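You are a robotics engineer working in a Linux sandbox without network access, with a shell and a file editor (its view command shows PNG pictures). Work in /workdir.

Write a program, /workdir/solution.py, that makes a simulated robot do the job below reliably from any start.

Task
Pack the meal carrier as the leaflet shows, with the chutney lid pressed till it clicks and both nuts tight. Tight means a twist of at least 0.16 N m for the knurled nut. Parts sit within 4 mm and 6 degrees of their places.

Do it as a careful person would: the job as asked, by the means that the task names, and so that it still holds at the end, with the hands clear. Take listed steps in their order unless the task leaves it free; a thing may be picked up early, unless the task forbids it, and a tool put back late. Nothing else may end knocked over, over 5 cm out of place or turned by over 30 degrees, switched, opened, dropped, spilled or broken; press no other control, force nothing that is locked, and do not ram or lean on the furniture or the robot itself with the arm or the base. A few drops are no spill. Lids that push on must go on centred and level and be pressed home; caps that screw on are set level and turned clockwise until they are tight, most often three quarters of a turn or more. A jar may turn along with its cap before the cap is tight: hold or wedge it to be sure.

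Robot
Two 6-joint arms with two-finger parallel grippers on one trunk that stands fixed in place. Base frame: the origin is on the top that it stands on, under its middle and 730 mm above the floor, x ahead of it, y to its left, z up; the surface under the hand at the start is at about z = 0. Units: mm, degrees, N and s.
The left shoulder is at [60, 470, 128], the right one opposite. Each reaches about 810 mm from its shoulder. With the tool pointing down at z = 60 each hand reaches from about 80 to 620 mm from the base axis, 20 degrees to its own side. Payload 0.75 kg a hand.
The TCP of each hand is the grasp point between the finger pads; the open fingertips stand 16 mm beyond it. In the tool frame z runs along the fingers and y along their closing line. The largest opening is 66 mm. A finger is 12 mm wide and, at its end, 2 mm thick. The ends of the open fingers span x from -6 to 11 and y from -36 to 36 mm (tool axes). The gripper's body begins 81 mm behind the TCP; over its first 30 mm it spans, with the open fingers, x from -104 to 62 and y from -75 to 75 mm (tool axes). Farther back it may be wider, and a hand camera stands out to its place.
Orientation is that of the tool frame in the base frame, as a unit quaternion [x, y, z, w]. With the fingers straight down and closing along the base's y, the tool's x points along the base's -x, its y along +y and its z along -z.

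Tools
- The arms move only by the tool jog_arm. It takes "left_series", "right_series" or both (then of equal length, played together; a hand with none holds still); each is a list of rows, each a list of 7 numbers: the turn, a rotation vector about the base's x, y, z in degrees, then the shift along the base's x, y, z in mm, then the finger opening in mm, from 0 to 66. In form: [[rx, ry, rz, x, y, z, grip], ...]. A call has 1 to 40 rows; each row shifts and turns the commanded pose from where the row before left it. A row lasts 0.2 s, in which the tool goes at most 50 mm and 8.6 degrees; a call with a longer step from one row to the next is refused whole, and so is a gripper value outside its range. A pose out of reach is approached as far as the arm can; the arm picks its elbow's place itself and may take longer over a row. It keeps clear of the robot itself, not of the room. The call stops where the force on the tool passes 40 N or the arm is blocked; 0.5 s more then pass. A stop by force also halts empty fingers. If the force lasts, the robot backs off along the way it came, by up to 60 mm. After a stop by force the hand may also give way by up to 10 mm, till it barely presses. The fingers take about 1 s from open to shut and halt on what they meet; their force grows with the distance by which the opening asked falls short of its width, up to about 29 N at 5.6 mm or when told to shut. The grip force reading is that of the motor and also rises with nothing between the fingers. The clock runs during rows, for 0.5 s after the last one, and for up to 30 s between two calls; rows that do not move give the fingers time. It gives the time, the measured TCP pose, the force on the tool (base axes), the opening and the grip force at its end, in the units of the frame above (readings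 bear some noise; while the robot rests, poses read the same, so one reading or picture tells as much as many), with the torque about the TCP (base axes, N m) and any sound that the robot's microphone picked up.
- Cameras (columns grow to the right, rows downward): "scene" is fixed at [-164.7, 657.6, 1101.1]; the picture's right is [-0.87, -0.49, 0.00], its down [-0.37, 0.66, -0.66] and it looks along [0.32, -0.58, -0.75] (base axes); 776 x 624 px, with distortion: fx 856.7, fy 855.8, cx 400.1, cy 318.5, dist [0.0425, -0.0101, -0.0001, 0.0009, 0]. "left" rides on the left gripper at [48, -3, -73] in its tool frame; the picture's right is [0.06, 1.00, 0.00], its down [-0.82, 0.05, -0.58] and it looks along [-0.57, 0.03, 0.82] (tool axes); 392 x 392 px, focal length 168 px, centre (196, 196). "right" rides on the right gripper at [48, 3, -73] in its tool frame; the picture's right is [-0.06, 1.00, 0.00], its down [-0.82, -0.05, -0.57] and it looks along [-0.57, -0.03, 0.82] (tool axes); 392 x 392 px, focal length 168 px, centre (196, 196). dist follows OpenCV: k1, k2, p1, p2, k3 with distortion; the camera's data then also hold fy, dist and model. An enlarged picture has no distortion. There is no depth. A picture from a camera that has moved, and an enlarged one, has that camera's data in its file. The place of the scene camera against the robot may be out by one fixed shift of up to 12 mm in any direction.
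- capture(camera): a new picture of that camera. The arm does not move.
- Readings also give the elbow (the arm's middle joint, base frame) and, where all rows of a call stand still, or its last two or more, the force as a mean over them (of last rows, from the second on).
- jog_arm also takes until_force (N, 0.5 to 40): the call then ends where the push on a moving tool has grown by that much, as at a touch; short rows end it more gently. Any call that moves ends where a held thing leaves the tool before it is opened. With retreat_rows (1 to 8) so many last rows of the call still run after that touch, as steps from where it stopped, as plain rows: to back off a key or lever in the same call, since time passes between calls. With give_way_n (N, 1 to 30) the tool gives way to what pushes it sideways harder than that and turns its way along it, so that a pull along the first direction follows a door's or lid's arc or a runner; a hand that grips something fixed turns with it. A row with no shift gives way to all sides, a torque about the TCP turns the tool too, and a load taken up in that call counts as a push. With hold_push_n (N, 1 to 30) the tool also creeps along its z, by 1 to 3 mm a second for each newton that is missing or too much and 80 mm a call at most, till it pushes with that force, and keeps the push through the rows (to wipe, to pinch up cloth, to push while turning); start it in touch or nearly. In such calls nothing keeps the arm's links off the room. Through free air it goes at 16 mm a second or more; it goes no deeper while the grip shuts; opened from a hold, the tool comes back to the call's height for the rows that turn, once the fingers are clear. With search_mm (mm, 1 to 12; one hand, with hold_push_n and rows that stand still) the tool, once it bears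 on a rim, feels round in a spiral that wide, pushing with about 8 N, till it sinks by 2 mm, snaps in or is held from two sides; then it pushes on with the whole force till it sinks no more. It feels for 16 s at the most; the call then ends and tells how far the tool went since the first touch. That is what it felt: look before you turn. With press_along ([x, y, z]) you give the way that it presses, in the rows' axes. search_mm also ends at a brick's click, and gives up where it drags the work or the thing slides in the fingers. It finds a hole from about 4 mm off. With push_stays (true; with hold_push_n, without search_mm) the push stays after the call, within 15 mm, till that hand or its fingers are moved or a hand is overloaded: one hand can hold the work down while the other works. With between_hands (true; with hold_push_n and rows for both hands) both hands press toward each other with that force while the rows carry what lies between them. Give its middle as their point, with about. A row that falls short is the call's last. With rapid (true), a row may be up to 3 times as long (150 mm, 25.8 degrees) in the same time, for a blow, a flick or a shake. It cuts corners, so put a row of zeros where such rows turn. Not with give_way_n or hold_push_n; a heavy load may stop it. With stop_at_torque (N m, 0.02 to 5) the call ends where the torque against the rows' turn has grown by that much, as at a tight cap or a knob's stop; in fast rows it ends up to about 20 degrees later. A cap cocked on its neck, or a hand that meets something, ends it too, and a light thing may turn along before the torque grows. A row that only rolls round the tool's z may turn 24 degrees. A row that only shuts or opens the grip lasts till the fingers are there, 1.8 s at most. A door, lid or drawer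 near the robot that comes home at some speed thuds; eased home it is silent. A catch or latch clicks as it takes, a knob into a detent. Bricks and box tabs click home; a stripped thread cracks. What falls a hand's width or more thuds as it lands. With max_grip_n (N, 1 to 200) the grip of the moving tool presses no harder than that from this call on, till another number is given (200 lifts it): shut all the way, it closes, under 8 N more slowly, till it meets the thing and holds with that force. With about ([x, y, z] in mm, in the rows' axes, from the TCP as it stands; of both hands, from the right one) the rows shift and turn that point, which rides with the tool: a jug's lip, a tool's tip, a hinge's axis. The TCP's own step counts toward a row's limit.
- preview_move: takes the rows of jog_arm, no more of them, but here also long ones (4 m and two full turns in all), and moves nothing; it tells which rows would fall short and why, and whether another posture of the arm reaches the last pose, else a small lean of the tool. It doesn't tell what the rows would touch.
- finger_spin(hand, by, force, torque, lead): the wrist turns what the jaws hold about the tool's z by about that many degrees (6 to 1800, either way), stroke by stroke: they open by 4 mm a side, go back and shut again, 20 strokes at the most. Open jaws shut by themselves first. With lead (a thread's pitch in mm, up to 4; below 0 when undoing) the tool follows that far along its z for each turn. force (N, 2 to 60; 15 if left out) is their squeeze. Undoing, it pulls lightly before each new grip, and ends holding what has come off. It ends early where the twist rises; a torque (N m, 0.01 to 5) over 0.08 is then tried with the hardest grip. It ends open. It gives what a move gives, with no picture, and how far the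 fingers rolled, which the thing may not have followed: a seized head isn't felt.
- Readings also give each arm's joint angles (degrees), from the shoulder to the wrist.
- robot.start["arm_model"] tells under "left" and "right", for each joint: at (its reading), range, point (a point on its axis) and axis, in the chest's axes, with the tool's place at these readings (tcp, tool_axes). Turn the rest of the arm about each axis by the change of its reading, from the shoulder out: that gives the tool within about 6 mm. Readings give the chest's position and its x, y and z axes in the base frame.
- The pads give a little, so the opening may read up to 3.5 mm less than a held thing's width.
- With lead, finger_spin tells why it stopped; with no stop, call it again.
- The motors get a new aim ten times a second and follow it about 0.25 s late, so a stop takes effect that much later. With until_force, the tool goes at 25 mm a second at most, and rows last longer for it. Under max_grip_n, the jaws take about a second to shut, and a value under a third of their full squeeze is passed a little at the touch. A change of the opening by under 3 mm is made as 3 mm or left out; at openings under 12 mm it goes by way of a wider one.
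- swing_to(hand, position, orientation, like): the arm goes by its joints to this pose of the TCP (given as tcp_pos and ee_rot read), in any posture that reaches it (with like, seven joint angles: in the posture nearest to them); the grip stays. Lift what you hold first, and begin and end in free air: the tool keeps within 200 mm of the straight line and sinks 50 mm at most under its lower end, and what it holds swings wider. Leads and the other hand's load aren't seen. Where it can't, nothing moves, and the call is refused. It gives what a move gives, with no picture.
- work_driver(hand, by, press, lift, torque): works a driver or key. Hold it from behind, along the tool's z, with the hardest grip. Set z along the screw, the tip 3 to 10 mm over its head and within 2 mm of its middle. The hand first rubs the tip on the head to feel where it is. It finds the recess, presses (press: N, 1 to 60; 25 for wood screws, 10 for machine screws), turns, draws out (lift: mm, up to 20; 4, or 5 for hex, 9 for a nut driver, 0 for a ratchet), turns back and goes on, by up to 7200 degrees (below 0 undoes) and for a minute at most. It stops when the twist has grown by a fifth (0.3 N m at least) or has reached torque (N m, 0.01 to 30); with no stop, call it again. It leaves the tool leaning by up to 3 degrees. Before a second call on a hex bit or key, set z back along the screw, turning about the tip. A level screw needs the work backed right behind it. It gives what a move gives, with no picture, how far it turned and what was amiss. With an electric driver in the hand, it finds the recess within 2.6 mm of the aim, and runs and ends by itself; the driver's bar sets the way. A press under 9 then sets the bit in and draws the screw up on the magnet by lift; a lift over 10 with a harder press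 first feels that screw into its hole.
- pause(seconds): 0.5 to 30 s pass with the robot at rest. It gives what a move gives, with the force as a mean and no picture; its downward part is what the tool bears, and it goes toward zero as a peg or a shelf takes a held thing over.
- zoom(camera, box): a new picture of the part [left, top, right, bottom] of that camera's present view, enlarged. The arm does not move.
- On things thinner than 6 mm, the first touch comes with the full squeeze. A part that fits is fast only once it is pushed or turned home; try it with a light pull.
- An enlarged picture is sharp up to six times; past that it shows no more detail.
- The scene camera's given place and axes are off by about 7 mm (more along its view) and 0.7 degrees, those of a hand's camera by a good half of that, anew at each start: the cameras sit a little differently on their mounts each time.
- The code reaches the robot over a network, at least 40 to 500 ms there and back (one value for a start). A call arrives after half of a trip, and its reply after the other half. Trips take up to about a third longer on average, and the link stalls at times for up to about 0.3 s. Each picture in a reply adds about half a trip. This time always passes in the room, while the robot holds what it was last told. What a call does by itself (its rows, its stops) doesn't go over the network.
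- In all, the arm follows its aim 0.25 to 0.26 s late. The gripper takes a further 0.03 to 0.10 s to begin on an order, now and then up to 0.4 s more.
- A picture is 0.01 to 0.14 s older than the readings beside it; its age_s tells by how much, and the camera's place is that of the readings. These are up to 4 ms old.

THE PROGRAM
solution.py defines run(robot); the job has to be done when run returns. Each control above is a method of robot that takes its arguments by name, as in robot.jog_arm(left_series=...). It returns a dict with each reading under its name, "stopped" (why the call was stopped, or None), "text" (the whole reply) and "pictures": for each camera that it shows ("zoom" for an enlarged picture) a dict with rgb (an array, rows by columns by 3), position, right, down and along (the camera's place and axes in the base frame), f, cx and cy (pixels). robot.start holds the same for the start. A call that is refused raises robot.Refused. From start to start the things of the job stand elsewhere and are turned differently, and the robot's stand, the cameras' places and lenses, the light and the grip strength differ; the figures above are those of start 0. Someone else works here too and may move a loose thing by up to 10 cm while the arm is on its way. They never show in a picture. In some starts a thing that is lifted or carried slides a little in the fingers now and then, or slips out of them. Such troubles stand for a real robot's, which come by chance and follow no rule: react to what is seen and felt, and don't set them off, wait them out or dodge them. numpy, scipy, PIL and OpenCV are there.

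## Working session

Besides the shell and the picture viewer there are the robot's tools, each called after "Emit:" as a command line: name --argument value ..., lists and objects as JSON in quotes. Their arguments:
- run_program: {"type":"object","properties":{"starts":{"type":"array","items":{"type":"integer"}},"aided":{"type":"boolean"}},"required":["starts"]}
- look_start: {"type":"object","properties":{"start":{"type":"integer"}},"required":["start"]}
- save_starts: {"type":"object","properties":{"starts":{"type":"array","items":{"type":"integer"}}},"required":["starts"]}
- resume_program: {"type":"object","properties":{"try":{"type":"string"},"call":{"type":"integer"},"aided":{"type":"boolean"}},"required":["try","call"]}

Start 0 reads:
clock: 0.0
left_tcp_pos: [350.5, 41.0, 217.7]
left_ee_rot: [0.003, 1.0, 0.007, -0.005]
left_force: [0.1, -0.2, 0.3]
left_ft_torque: [0.02, 0.02, -0.01]
left_gripper_width: 66.0
left_grasp_force: 0.2
left_joint angles: [55.9, 39.7, 0.0, 31.4, 0.1, 109.8, 55.6]
left_elbow: [193.1, 272.9, 320.9]
right_tcp_pos: [361.5, -362.2, 302.6]
right_ee_rot: [-0.001, 1.0, -0.003, -0.006]
right_force: [0.3, 0.0, 0.1]
right_ft_torque: [-0.03, 0.01, 0.02]
right_gripper_width: 66.0
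right_grasp_force: 0.0
right_joint angles: [19.7, -5.3, 0.0, 81.8, -0.1, 104.4, 19.6]
right_elbow: [89.0, -459.0, 431.9]
chest position: [0.1, -0.2, 127.8]
chest axes: [[1.0, -0.0002, 0.0], [0.0002, 1.0, 0.0], [0.0, 0.0, 1.0]]
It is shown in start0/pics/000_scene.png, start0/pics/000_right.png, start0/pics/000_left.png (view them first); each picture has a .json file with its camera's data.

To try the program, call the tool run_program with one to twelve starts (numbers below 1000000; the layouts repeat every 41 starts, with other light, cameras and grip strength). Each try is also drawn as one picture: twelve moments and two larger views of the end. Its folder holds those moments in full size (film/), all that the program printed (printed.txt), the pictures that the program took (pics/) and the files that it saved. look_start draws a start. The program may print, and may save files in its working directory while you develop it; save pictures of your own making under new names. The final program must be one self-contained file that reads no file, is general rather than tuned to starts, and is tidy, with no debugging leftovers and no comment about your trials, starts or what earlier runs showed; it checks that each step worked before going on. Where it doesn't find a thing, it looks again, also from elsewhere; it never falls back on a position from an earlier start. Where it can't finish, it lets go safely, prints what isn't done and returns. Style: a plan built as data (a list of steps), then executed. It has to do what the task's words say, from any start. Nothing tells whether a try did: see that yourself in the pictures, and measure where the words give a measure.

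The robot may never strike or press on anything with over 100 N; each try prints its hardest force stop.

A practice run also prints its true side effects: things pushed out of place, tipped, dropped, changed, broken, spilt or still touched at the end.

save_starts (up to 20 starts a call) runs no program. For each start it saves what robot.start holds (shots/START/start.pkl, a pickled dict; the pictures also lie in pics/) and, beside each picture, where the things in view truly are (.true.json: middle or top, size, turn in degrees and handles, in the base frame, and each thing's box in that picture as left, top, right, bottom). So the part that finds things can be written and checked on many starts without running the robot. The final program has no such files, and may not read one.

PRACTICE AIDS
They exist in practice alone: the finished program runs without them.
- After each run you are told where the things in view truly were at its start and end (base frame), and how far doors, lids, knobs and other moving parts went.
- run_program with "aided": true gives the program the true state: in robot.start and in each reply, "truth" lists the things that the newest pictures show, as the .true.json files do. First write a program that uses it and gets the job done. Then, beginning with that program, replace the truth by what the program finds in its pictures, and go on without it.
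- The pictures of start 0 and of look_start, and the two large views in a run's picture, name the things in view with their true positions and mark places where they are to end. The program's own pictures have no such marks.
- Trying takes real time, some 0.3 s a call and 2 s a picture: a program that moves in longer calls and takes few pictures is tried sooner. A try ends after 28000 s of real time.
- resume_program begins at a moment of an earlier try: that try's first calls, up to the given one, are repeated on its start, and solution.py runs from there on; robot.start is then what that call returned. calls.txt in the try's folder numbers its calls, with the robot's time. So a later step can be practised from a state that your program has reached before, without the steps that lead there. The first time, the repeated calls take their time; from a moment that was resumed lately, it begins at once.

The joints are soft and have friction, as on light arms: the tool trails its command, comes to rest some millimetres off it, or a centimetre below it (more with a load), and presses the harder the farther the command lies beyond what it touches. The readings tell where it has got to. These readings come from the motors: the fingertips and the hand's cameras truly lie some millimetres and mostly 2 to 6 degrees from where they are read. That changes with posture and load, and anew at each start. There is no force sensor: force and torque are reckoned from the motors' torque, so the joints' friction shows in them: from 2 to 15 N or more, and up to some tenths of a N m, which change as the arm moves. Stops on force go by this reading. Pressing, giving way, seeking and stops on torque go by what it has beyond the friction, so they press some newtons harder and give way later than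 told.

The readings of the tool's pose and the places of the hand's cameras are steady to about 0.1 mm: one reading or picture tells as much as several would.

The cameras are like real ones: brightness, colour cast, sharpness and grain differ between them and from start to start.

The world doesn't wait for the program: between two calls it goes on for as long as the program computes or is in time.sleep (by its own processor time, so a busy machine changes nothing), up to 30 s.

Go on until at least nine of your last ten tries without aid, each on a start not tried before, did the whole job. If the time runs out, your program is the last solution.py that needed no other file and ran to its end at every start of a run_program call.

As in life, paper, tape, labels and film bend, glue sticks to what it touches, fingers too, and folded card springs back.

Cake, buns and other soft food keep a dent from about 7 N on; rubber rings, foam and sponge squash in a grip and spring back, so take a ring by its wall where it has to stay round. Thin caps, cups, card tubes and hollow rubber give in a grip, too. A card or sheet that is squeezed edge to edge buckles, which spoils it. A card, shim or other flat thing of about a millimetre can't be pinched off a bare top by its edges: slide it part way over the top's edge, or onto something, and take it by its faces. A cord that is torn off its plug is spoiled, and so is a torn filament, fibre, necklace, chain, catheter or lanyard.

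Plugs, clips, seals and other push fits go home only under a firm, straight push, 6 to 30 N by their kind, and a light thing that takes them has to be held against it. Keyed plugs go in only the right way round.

```bash
cd /workdir; ls -laR . | head -50; cat start0/pics/*.json; nproc; free -g; python3 -V
```

```text
.:
total 16
drwxr-xr-x  4 agent agent 4096 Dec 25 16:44 .
drwxr-xr-x 22 root  root  4096 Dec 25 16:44 ..
drwxr-xr-x  2 agent agent 4096 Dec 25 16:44 pics
drwxr-xr-x  3 agent agent 4096 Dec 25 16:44 start0

./pics:
total 8
drwxr-xr-x 2 agent agent 4096 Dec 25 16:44 .
drwxr-xr-x 4 agent agent 4096 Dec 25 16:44 ..

./start0:
total 12
drwxr-xr-x 3 agent agent 4096 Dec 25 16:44 .
drwxr-xr-x 4 agent agent 4096 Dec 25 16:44 ..
drwxr-xr-x 2 agent agent 4096 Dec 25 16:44 pics

./start0/pics:
total 1200
drwxr-xr-x 2 agent agent   4096 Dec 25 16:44 .
drwxr-xr-x 3 agent agent   4096 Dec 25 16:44 ..
-rw-r--r-- 1 agent agent    194 Jan  1  1970 000_left.json
-rw-r--r-- 1 agent agent 258723 Jan  1  1970 000_left.png
-rw-r--r-- 1 agent agent    195 Jan  1  1970 000_right.json
-rw-r--r-- 1 agent agent 236185 Jan  1  1970 000_right.png
-rw-r--r-- 1 agent agent    275 Jan  1  1970 000_scene.json
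-rw-r--r-- 1 agent agent 706672 Jan  1  1970 000_scene.png
{"position": [302.8, 36.6, 290.6], "right": [-0.0563, 0.9983, 0.0158], "down": [0.8219, 0.0374, 0.5684], "along": [0.5669, 0.0449, -0.8226], "f": 168.2, "cx": 196.0, "cy": 196.0, "age_s": 0.029}{"position": [315.5, -359.0, 376.4], "right": [0.057, 0.9984, -0.0057], "down": [0.8232, -0.0438, 0.5662], "along": [0.565, -0.037, -0.8243], "f": 168.2, "cx": 196.0, "cy": 196.0, "age_s": 0.034}{"position": [-164.7, 657.6, 1101.1], "right": [-0.8735, -0.4868, 0.0], "down": [-0.3661, 0.657, -0.659], "along": [0.3208, -0.5756, -0.7522], "f": 856.7, "cx": 400.1, "cy": 318.5, "fy": 855.8, "dist": [0.0425, -0.0101, -0.0001, 0.0009, 0], "model": "radial", "age_s": 0.048}2
               total        used        free      shared  buff/cache   available
Mem:               3           0           3           0           0           3
Swap:              0           0           0
Python 3.13.15
```

View /workdir/start0/pics/000_scene.png

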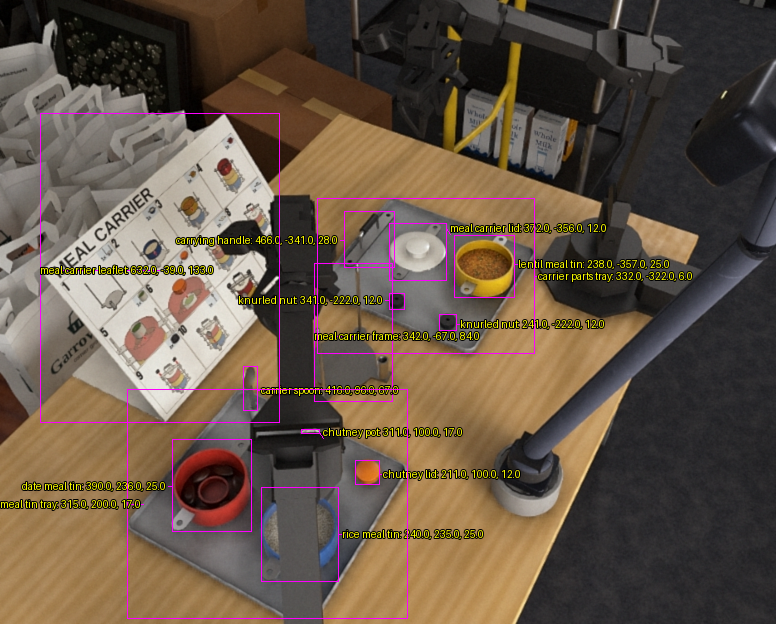

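View /workdir/start0/pics/000_left.png

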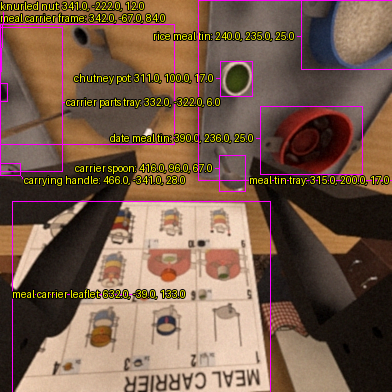

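View /workdir/start0/pics/000_right.png

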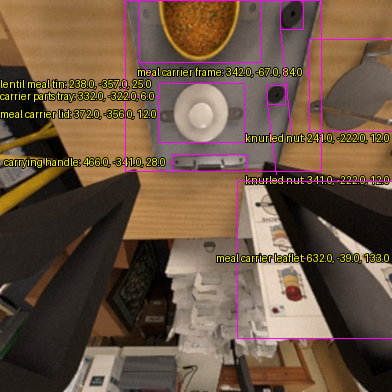

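Emit:
save_starts --starts '[0,1,2,3,4,5,6,7,8,9,10,11,12,13,14,15,16,17,18,19]'

```text
shots/0: start.pkl, pics/000_scene.true.json, pics/000_right.true.json, pics/000_left.true.json
shots/1: start.pkl, pics/000_scene.true.json, pics/000_right.true.json, pics/000_left.true.json
shots/2: start.pkl, pics/000_scene.true.json, pics/000_right.true.json, pics/000_left.true.json
shots/3: start.pkl, pics/000_scene.true.json, pics/000_right.true.json, pics/000_left.true.json
shots/4: start.pkl, pics/000_scene.true.json, pics/000_right.true.json, pics/000_left.true.json
shots/5: start.pkl, pics/000_scene.true.json, pics/000_right.true.json, pics/000_left.true.json
shots/6: start.pkl, pics/000_scene.true.json, pics/000_right.true.json, pics/000_left.true.json
shots/7: start.pkl, pics/000_scene.true.json, pics/000_right.true.json, pics/000_left.true.json
shots/8: start.pkl, pics/000_scene.true.json, pics/000_right.true.json, pics/000_left.true.json
shots/9: start.pkl, pics/000_scene.true.json, pics/000_right.true.json, pics/000_left.true.json
shots/10: start.pkl, pics/000_scene.true.json, pics/000_right.true.json, pics/000_left.true.json
shots/11: start.pkl, pics/000_scene.true.json, pics/000_right.true.json, pics/000_left.true.json
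shots/12: start.pkl, pics/000_scene.true.json, pics/000_right.true.json, pics/000_left.true.json
shots/13: start.pkl, pics/000_scene.true.json, pics/000_right.true.json, pics/000_left.true.json
shots/14: start.pkl, pics/000_scene.true.json, pics/000_right.true.json, pics/000_left.true.json
shots/15: start.pkl, pics/000_scene.true.json, pics/000_right.true.json, pics/000_left.true.json
shots/16: start.pkl, pics/000_scene.true.json, pics/000_right.true.json, pics/000_left.true.json
shots/17: start.pkl, pics/000_scene.true.json, pics/000_right.true.json, pics/000_left.true.json
shots/18: start.pkl, pics/000_scene.true.json, pics/000_right.true.json, pics/000_left.true.json
shots/19: start.pkl, pics/000_scene.true.json, pics/000_right.true.json, pics/000_left.true.json
```

```bash
cd /workdir; cat > solution.py <<'EOF'
import numpy as np, pickle
from PIL import Image
def run(robot):
    s = robot.start
    print({k:(v if k not in('pictures',) else list(v)) for k,v in s.items()})
    r = robot.jog_arm(left_series=[[0,0,0,-20,30,15,66]]*7)
    print(r['text'])
    print(r.keys(), list(r['pictures']))
    r = robot.capture(camera='scene')
    for b in ([40,110,290,420],[40,200,170,330],[110,150,240,280],[170,110,300,240],[80,290,210,420],[150,230,280,360],[310,250,440,410],[340,190,470,320],[400,200,530,330],[220,350,350,480],[150,420,280,550],[280,400,410,530]):
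        r = robot.zoom(camera='scene', box=b)
        print(r['text'], r['pictures']['zoom']['rgb'].shape)
EOF
```

```text
(no output)
```

Emit:
run_program --starts '[0]' --aided true

```text
start 0: the program ran to its end; ended at 5 s after 14 calls; force stops 0; side effects: none; picture: runs/002_start0/film.png
truly, at the start (base frame, mm): meal carrier frame middle [342.0, -67.0, 84.0], turned -83.0 degrees; rice meal tin middle [240.0, 235.0, 25.0], turned -90.0 degrees; lentil meal tin middle [238.0, -357.0, 25.0], turned -90.0 degrees; date meal tin middle [390.0, 236.0, 25.0], turned -90.0 degrees; chutney pot middle [311.0, 100.0, 17.0], turned -90.0 degrees; meal carrier lid middle [372.0, -356.0, 12.0], turned -90.0 degrees; carrying handle middle [466.0, -341.0, 28.0], turned -90.0 degrees; carrier spoon middle [416.0, 96.0, 67.0], turned -90.0 degrees; chutney lid middle [211.0, 100.0, 12.0], turned -90.0 degrees; knurled nut middle [241.0, -222.0, 12.0], turned -90.0 degrees; knurled nut middle [341.0, -222.0, 12.0], turned -90.0 degrees; meal tin tray middle [315.0, 200.0, 17.0], turned -90.0 degrees; carrier parts tray middle [332.0, -322.0, 6.0], turned -90.0 degrees; meal carrier leaflet middle [632.0, -39.0, 133.0], turned -90.0 degrees
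truly, at the end (base frame, mm): meal carrier frame middle [342.0, -67.0, 84.0], turned -83.0 degrees; rice meal tin middle [240.0, 235.0, 25.0], turned -90.0 degrees; lentil meal tin middle [238.0, -357.0, 25.0], turned -90.0 degrees; date meal tin middle [390.0, 236.0, 25.0], turned -90.0 degrees; chutney pot middle [311.0, 100.0, 17.0], turned -90.0 degrees; meal carrier lid middle [372.0, -356.0, 12.0], turned -90.0 degrees; carrying handle middle [466.0, -341.0, 28.0], turned -90.0 degrees; carrier spoon middle [416.0, 96.0, 67.0], turned -90.0 degrees; chutney lid middle [211.0, 100.0, 12.0], turned -90.0 degrees; knurled nut middle [241.0, -222.0, 12.0], turned -90.0 degrees; knurled nut middle [341.0, -222.0, 12.0], turned -90.0 degrees; carrier parts tray middle [332.0, -322.0, 6.0], turned -90.0 degrees; meal tin tray middle [315.0, 200.0, 17.0], turned -90.0 degrees
.0], [-175.0, 175.0], [-105.0, 126.0], [-175.0, 175.0]], 'point': [[60.0, -470.0, -48.0], [60.0, -470.0, 0.0], [60.0, -470.0, 0.0], [89.5, -459.4, 304.3], [272.5, -393.7, 351.1], [364.0, -360.9, 374.5], [362.6, -361.6, 269.7]], 'axis': [[0.0, 0.0, 1.0], [-0.3378, 0.9412, 0.0], [0.0, 0.0, 0.0], [-0.3378, 0.9412, 0.0], [0.9151, 0.3285, 0.234], [-0.3375, 0.9413, -0.0017], [-0.0134, -0.0066, -0.9999]], 'slides': [False, False, False, False, False, False, False], 'tcp': [361.4, -362.2, 174.7], 'tool_axes': [[-0.9999, -0.0015, 0.0126], [-0.0016, 1.0, -0.0065], [-0.0126, -0.0066, -0.9999]]}}}
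clock: 2.0
left_tcp_pos: [213.0, 247.7, 328.7]
left_ee_rot: [0.002, 1.0, 0.0, -0.001]
left_force: [2.5, -2.4, 2.4]
left_ft_torque: [-0.09, -0.1, 0.07]
left_gripper_width: 66.0
left_grasp_force: 0.0
left_joint angles: [55.4, -13.9, 0.0, 85.5, 0.1, 108.6, 55.2]
left_elbow: [52.1, 481.9, 433.9]
right_tcp_pos: [361.5, -361.9, 302.7]
right_ee_rot: [-0.001, 1.0, -0.003, -0.006]
right_force: [0.1, 0.3, -0.1]
right_ft_torque: [-0.04, 0.02, -0.05]
right_gripper_width: 66.0
right_grasp_force: 0.1
right_joint angles: [19.7, -5.3, 0.0, 81.8, -0.1, 104.4, 19.6]
right_elbow: [90.0, -459.2, 431.9]
left joints allow a turn about the tool's z of: [230.0, -120.0]
chest position: [0.1, -0.2, 127.8]
chest axes: [[1.0, 0.0, 0.0], [0.0, 1.0, 0.0], [0.0, 0.0, 1.0]]
dict_keys(['stopped', 'text', 'clock', 'left_tcp_pos', 'left_ee_rot', 'left_force', 'left_ft_torque', 'left_gripper_width', 'left_grasp_force', 'left_joint angles', 'left_elbow', 'right_tcp_pos', 'right_ee_rot', 'right_force', 'right_ft_torque', 'right_gripper_width', 'right_grasp_force', 'right_joint angles', 'right_elbow', "left joints allow a turn about the tool's z of", 'chest position', 'chest axes', 'truth', 'pictures']) []
2.03 times; it has an f, cx and cy of its own (628, 776, 3)
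4.85 times; it has an f, cx and cy of its own (628, 776, 3)
4.84 times; it has an f, cx and cy of its own (628, 776, 3)
4.84 times; it has an f, cx and cy of its own (628, 776, 3)
4.84 times; it has an f, cx and cy of its own (628, 776, 3)
4.83 times; it has an f, cx and cy of its own (628, 776, 3)
3.92 times; it has an f, cx and cy of its own (628, 776, 3)
4.84 times; it has an f, cx and cy of its own (628, 776, 3)
4.83 times; it has an f, cx and cy of its own (628, 776, 3)
4.84 times; it has an f, cx and cy of its own (628, 776, 3)
4.85 times; it has an f, cx and cy of its own (628, 776, 3)
4.85 times; it has an f, cx and cy of its own (628, 776, 3)
```

```bash
cd /workdir; ls -R runs | head -80; cat runs/002_start0/printed.txt | head -c 6000; echo; cat runs/002_start0/calls.txt; cat shots/0/pics/000_scene.true.json
```

```text
runs:
002_start0

runs/002_start0:
calls.txt
film
film.png
pics
printed.txt
solution.py

runs/002_start0/film:
00_0s.png
01_0s.png
02_0s.png
03_2s.png
04_2s.png
05_2s.png
06_2s.png
07_2s.png
08_2s.png
09_5s.png
10_5s.png
11_5s.png

runs/002_start0/pics:
000_left.json
000_left.png
000_right.json
000_right.png
000_scene.json
000_scene.png
002_scene.json
002_scene.png
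003_zoom.json
003_zoom.png
004_zoom.json
004_zoom.png
005_zoom.json
005_zoom.png
006_zoom.json
006_zoom.png
007_zoom.json
007_zoom.png
008_zoom.json
008_zoom.png
009_zoom.json
009_zoom.png
010_zoom.json
010_zoom.png
011_zoom.json
011_zoom.png
012_zoom.json
012_zoom.png
013_zoom.json
013_zoom.png
014_zoom.json
014_zoom.png
{'stopped': None, 'text': 'clock: 0.0\nleft_tcp_pos: [350.5, 41.0, 217.7]\nleft_ee_rot: [0.003, 1.0, 0.007, -0.005]\nleft_force: [0.1, -0.2, 0.3]\nleft_ft_torque: [0.02, 0.02, -0.01]\nleft_gripper_width: 66.0\nleft_grasp_force: 0.2\nleft_joint angles: [55.9, 39.7, 0.0, 31.4, 0.1, 109.8, 55.6]\nleft_elbow: [193.1, 272.9, 320.9]\nright_tcp_pos: [361.5, -362.2, 302.6]\nright_ee_rot: [-0.001, 1.0, -0.003, -0.006]\nright_force: [0.3, 0.0, 0.1]\nright_ft_torque: [-0.03, 0.01, 0.02]\nright_gripper_width: 66.0\nright_grasp_force: 0.0\nright_joint angles: [19.7, -5.3, 0.0, 81.8, -0.1, 104.4, 19.6]\nright_elbow: [89.0, -459.0, 431.9]\nchest position: [0.1, -0.2, 127.8]\nchest axes: [[1.0, -0.0002, 0.0], [0.0002, 1.0, 0.0], [0.0, 0.0, 1.0]]', 'clock': 0.0, 'left_tcp_pos': [350.5, 41.0, 217.7], 'left_ee_rot': [0.003, 1.0, 0.007, -0.005], 'left_force': [0.1, -0.2, 0.3], 'left_ft_torque': [0.02, 0.02, -0.01], 'left_gripper_width': 66.0, 'left_grasp_force': 0.2, 'left_joint angles': [55.9, 39.7, 0.0, 31.4, 0.1, 109.8, 55.6], 'left_elbow': [193.1, 272.9, 320.9], 'right_tcp_pos': [361.5, -362.2, 302.6], 'right_ee_rot': [-0.001, 1.0, -0.003, -0.006], 'right_force': [0.3, 0.0, 0.1], 'right_ft_torque': [-0.03, 0.01, 0.02], 'right_gripper_width': 66.0, 'right_grasp_force': 0.0, 'right_joint angles': [19.7, -5.3, 0.0, 81.8, -0.1, 104.4, 19.6], 'right_elbow': [89.0, -459.0, 431.9], 'chest position': [0.1, -0.2, 127.8], 'chest axes': [[1.0, -0.0002, 0.0], [0.0002, 1.0, 0.0], [0.0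, 0.0, 1.0]], 'truth': [{'name': 'meal carrier frame', 'centre': [342.0, -67.0, 84.0], 'size': [166.0, 139.0, 168.0], 'yaw': -83.0, 'tilt': 0, 'foot_top_z': [0.0, 168.0]}, {'name': 'rice meal tin', 'centre': [240.0, 235.0, 25.0], 'size': [166.0, 105.0, 42.0], 'yaw': -90.0, 'tilt': 0, 'foot_top_z': [4.0, 46.0]}, {'name': 'lentil meal tin', 'centre': [238.0, -357.0, 25.0], 'size': [166.0, 105.0, 42.0], 'yaw': -90.0, 'tilt': 0, 'foot_top_z': [4.0, 46.0]}, {'name': 'date meal tin', 'centre': [390.0, 236.0, 25.0], 'size': [166.0, 105.0, 42.0], 'yaw': -90.0, 'tilt': 0, 'foot_top_z': [4.0, 46.0]}, {'name': 'chutney pot', 'centre': [311.0, 100.0, 17.0], 'size': [37.0, 37.0, 26.0], 'yaw': -90.0, 'tilt': 0, 'foot_top_z': [4.0, 30.0]}, {'name': 'meal carrier lid', 'centre': [372.0, -356.0, 12.0], 'size': [166.0, 104.0, 16.0], 'yaw': -90.0, 'tilt': 0, 'foot_top_z': [4.0, 20.0]}, {'name': 'carrying handle', 'centre': [466.0, -341.0, 28.0], 'size': [166.0, 22.0, 47.0], 'yaw': -90.0, 'tilt': 0, 'foot_top_z': [4.0, 51.0]}, {'name': 'carrier spoon', 'centre': [416.0, 96.0, 67.0], 'size': [30.0, 8.0, 127.0], 'yaw': -90.0, 'tilt': 0, 'foot_top_z': [4.0, 131.0]}, {'name': 'chutney lid', 'centre': [211.0, 100.0, 12.0], 'size': [36.0, 36.0, 15.0], 'yaw': -90.0, 'tilt': 0, 'foot_top_z': [4.0, 19.0]}, {'name': 'knurled nut', 'centre': [241.0, -222.0, 12.0], 'size': [28.0, 28.0, 15.0], 'yaw': -90.0, 'tilt': 0, 'foot_top_z': [4.0, 19.0]}, {'name': 'knurled nut', 'centre': [341.0, -222.0, 12.0], 'size': [28.0, 28.0, 15.0], 'yaw': -90.0, 'tilt': 0, 'foot_top_z': [4.0, 19.0]}, {'name': 'meal tin tray', 'centre': [315.0, 200.0, 17.0], 'size': [280.0, 310.0, 34.0], 'yaw': -90.0, 'tilt': 0, 'foot_top_z': [0.0, 34.0]}, {'name': 'carrier parts tray', 'centre': [332.0, -322.0, 6.0], 'size': [280.0, 310.0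, 12.0], 'yaw': -90.0, 'tilt': 0, 'foot_top_z': [0.0, 12.0]}, {'name': 'meal carrier leaflet', 'centre': [632.0, -39.0, 133.0], 'size': [420.0, 193.0, 265.0], 'yaw': -90.0, 'tilt': 0, 'foot_top_z': [0.0, 265.0]}], 'pictures': ['scene', 'right', 'left'], 'arm_model': {'left': {'at': [55.87, 39.72, 0.0, 31.44, 0.06, 109.84, 55.59], 'range': [[-175.0, 175.0], [-104.0, 70.0], [0.0, 0.0], [2.0, 178.0], [-175.0, 175.0], [-105.0, 126.0], [-175.0, 175.0]], 'point': [[60.0, 470.0, -48.0], [60.0, 470.0, 0.0], [60.0, 470.0, 0.0], [193.3, 273.4, 192.7], [299.5, 116.7, 257.3], [352.6, 38.3, 289.5], [351.4, 39.8, 184.8]], 'axis': [[0.0, 0.0, -1.0], [0.8278, 0.561, 0.0], [0.0, 0.0, 0.0], [0.8278, 0.561, 0.0], [-0.531, 0.7835, -0.3228], [0.828, 0.5607, -0.0011], [0.0108, -0.014, 0.9998]], 'slides': [False, False, False, False, False, False, False], 'tcp': [350.5, 41.1, 89.8], 'tool_axes': [[-0.9999, 0.0044, 0.01], [0.0046, 0.9999, 0.0139], [-0.01, 0.014, -0.9999]]}, 'right': {'at': [19.74, -5.34, 0.0, 81.81, -0.1, 104.38, 19.59], 'range': [[-175.0, 175.0], [-104.0, 70.0], [0.0, 0.0], [2.0, 178.0], [-175.0, 175.0], [-105.0, 126.0], [-175.0, 175.0]], 'point': [[60.0, -470.0, -48.0], [60.0, -470.0, 0.0], [60.0, -470.0, 0.0], [89.5, -459.4, 304.3], [272.5, -393.7, 351.1], [364.0, -360.9, 374.5], [362.6, -361.6, 269.7]], 'axis': [[0.0, 0.0, 1.0], [-0.3378, 0.9412, 0.0], [0.0, 0.0, 0.0], [-0.3378, 0.9412, 0.0], [0.9151, 0.3285, 0.234], [-0.3375, 0.9413, -0.0017], [-0.0134, -0.0066, -0.9999]], 'slides': [False, False, False, False, False, False, False], 'tcp': [361.4, -362.2, 174.7], 'tool_axes': [[-0.9999, -0.0015, 0.0126], [-0.0016, 1.0, -0.0065], [-0.0126, -0.0066, -0.9999]]}}}
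clock: 2.0
left_tcp_pos: [213.0, 247.7, 328.7]
left_ee_rot: [0.002, 1.0, 0.0, -0.001]
left_force: [2.5, -2.4, 2.4]
left_ft_torque: [-0.09, -0.1, 0.07]
left_gripper_width: 66.0
left_grasp_force: 0.0
left_joint angles: [55.4, -13.9, 0.0, 85.5, 0.1, 108.6, 55.2]
left_elbow: [52.1, 481.9, 433.9]
right_tcp_pos: [361.5, -361.9, 302.7]
right_ee_rot: [-0.001, 1.0, -0.003, -0.006]
right_force: [0.1, 0.3, -0.1]
right_ft_torque: [-0.04, 0.02, -0.05]
right_gripper_width: 66.0
right_grasp_force: 0.1
right_joint angles: [19.7, -5.3, 0.0, 81.8, -0.1, 104.4, 19.6]
right_elbow: [90.0, -459.2, 431.9]
left joints allow a turn about the tool's z of: [230.0, -120.0]
chest position: [0.1, -0.2, 127.8]
chest axes: [[1.0, 0.0, 0.0], [0.0, 1.0, 0.0], [0.0, 0.0, 1.0]]
dict_keys(['stopped', 'text', 'clock', 'left_tcp_pos', 'left_ee_rot', 'left_force', 'left_ft_torque', 'left_gripper_width', 'left_grasp_force', 'left_joint angles', 'left_elbow', 'right_tcp_pos', 'right_ee_rot', 'right_force', 'right_ft_torque', 'right_gripper_width', 'right_gras
1 2.0 s jog_arm
2 2.2 s capture
3 2.4 s zoom
4 2.6 s zoom
5 2.7 s zoom
6 3.0 s zoom
7 3.2 s zoom
8 3.4 s zoom
9 3.6 s zoom
10 3.9 s zoom
11 4.0 s zoom
12 4.2 s zoom
13 4.5 s zoom
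14 4.7 s zoom
{"time_s": 0.0, "things": [{"name": "meal carrier frame", "centre": [342.0, -67.0, 84.0], "size": [166.0, 139.0, 168.0], "yaw": -83.0, "tilt": 0, "foot_top_z": [0.0, 168.0], "box": [314, 263, 392, 401]}, {"name": "rice meal tin", "centre": [240.0, 235.0, 25.0], "size": [166.0, 105.0, 42.0], "yaw": -90.0, "tilt": 0, "foot_top_z": [4.0, 46.0], "box": [261, 487, 338, 581]}, {"name": "lentil meal tin", "centre": [238.0, -357.0, 25.0], "size": [166.0, 105.0, 42.0], "yaw": -90.0, "tilt": 0, "foot_top_z": [4.0, 46.0], "box": [454, 235, 514, 297]}, {"name": "date meal tin", "centre": [390.0, 236.0, 25.0], "size": [166.0, 105.0, 42.0], "yaw": -90.0, "tilt": 0, "foot_top_z": [4.0, 46.0], "box": [172, 439, 251, 531]}, {"name": "chutney pot", "centre": [311.0, 100.0, 17.0], "size": [37.0, 37.0, 26.0], "yaw": -90.0, "tilt": 0, "foot_top_z": [4.0, 30.0], "box": [301, 429, 319, 433]}, {"name": "meal carrier lid", "centre": [372.0, -356.0, 12.0], "size": [166.0, 104.0, 16.0], "yaw": -90.0, "tilt": 0, "foot_top_z": [4.0, 20.0], "box": [389, 223, 446, 280]}, {"name": "carrying handle", "centre": [466.0, -341.0, 28.0], "size": [166.0, 22.0, 47.0], "yaw": -90.0, "tilt": 0, "foot_top_z": [4.0, 51.0], "box": [344, 211, 394, 267]}, {"name": "carrier spoon", "centre": [416.0, 96.0, 67.0], "size": [30.0, 8.0, 127.0], "yaw": -90.0, "tilt": 0, "foot_top_z": [4.0, 131.0], "box": [243, 366, 257, 410]}, {"name": "chutney lid", "centre": [211.0, 100.0, 12.0], "size": [36.0, 36.0, 15.0], "yaw": -90.0, "tilt": 0, "foot_top_z": [4.0, 19.0], "box": [355, 460, 379, 484]}, {"name": "knurled nut", "centre": [241.0, -222.0, 12.0], "size": [28.0, 28.0, 15.0], "yaw": -90.0, "tilt": 0, "foot_top_z": [4.0, 19.0], "box": [439, 314, 456, 330]}, {"name": "knurled nut", "centre": [341.0, -222.0, 12.0],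 "size": [28.0, 28.0, 15.0], "yaw": -90.0, "tilt": 0, "foot_top_z": [4.0, 19.0], "box": [389, 293, 404, 309]}, {"name": "meal tin tray", "centre": [315.0, 200.0, 17.0], "size": [280.0, 310.0, 34.0], "yaw": -90.0, "tilt": 0, "foot_top_z": [0.0, 34.0], "box": [127, 389, 407, 618]}, {"name": "carrier parts tray", "centre": [332.0, -322.0, 6.0], "size": [280.0, 310.0, 12.0], "yaw": -90.0, "tilt": 0, "foot_top_z": [0.0, 12.0], "box": [317, 198, 534, 353]}, {"name": "meal carrier leaflet", "centre": [632.0, -39.0, 133.0], "size": [420.0, 193.0, 265.0], "yaw": -90.0, "tilt": 0, "foot_top_z": [0.0, 265.0], "box": [40, 113, 279, 422]}]}
```

View /workdir/runs/002_start0/film.png

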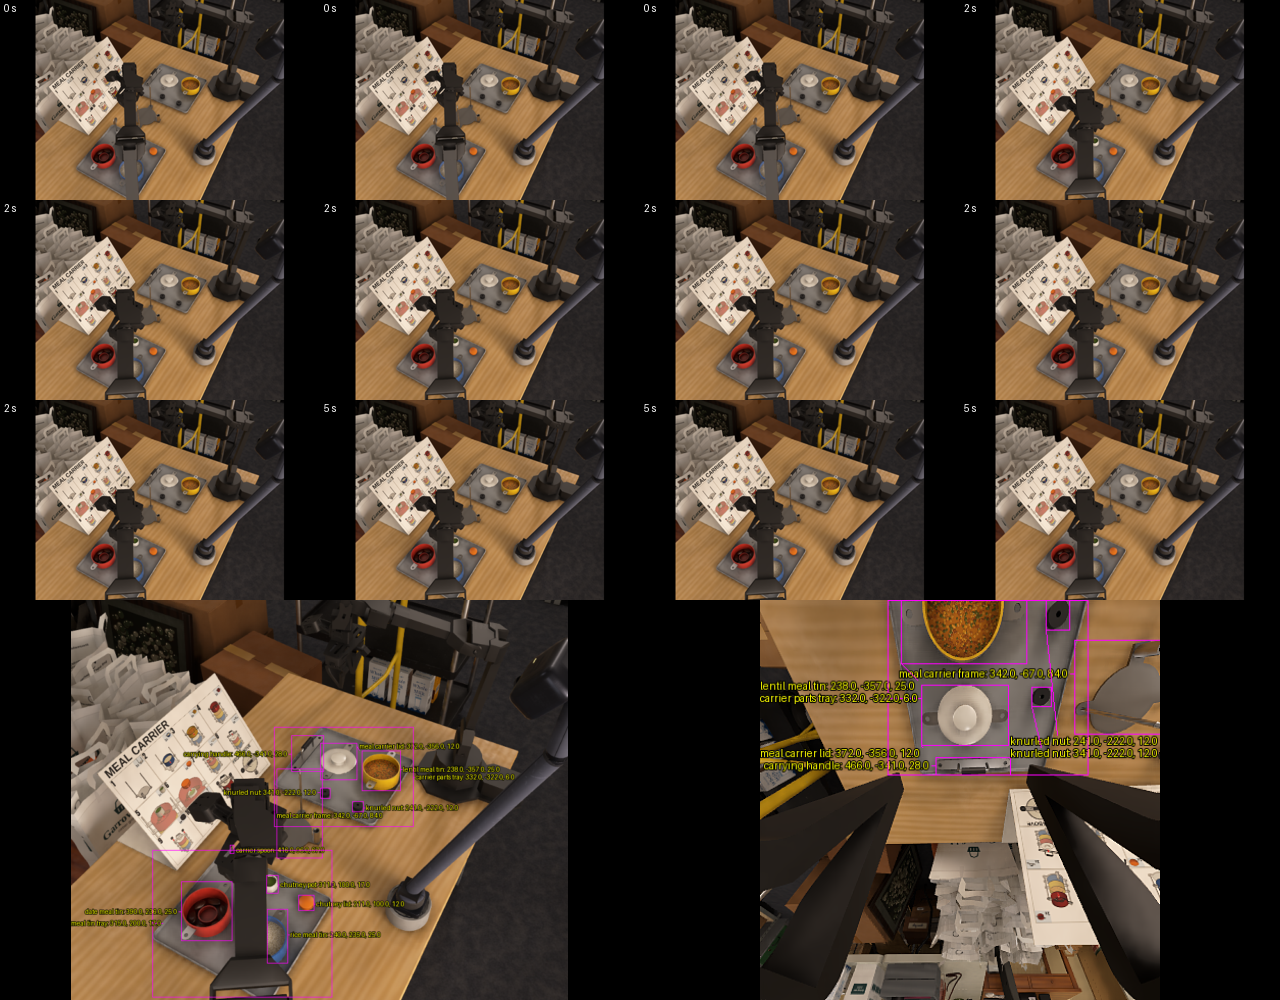

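View /workdir/runs/002_start0/pics/003_zoom.png

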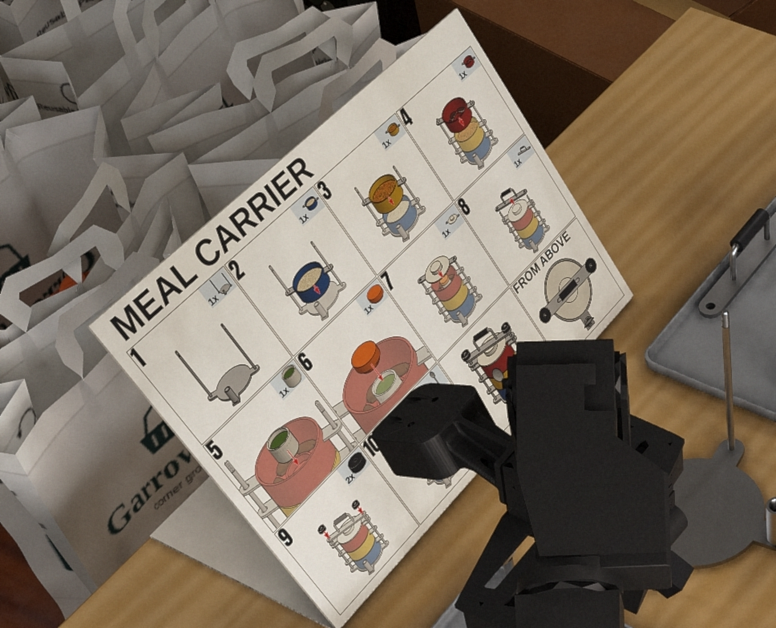

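```bash
cd /workdir; cat > montage.py <<'EOF'
import sys
from PIL import Image, ImageDraw
def montage(files,out,cols=3,w=None,labels=True):
    ims=[Image.open(f).convert('RGB') if isinstance(f,str) else Image.fromarray(f) for f in files]
    if w: ims=[i.resize((w,int(i.height*w/i.width)),Image.LANCZOS) for i in ims]
    W=max(i.width for i in ims);H=max(i.height for i in ims)
    rows=(len(ims)+cols-1)//cols
    M=Image.new('RGB',(W*cols,H*rows))
    for k,i in enumerate(ims):
        M.paste(i,((k%cols)*W,(k//cols)*H))
        if labels and isinstance(files[k],str): ImageDraw.Draw(M).text(((k%cols)*W+3,(k//cols)*H+3),'/'.join(files[k].split('/')[-3:]).replace('/pics',''),fill=(0,255,255))
    M.save(out)
if __name__=='__main__':
    montage(sys.argv[4:],sys.argv[1],int(sys.argv[2]),int(sys.argv[3]) or None)
EOF
python3 montage.py /tmp/m.png 2 0 runs/002_start0/pics/00[4-7]_zoom.png; python3 montage.py /tmp/m2.png 3 560 shots/{1,2,3,4,5,6,7,8,9}/pics/000_scene.png
```

```text
(no output)
```

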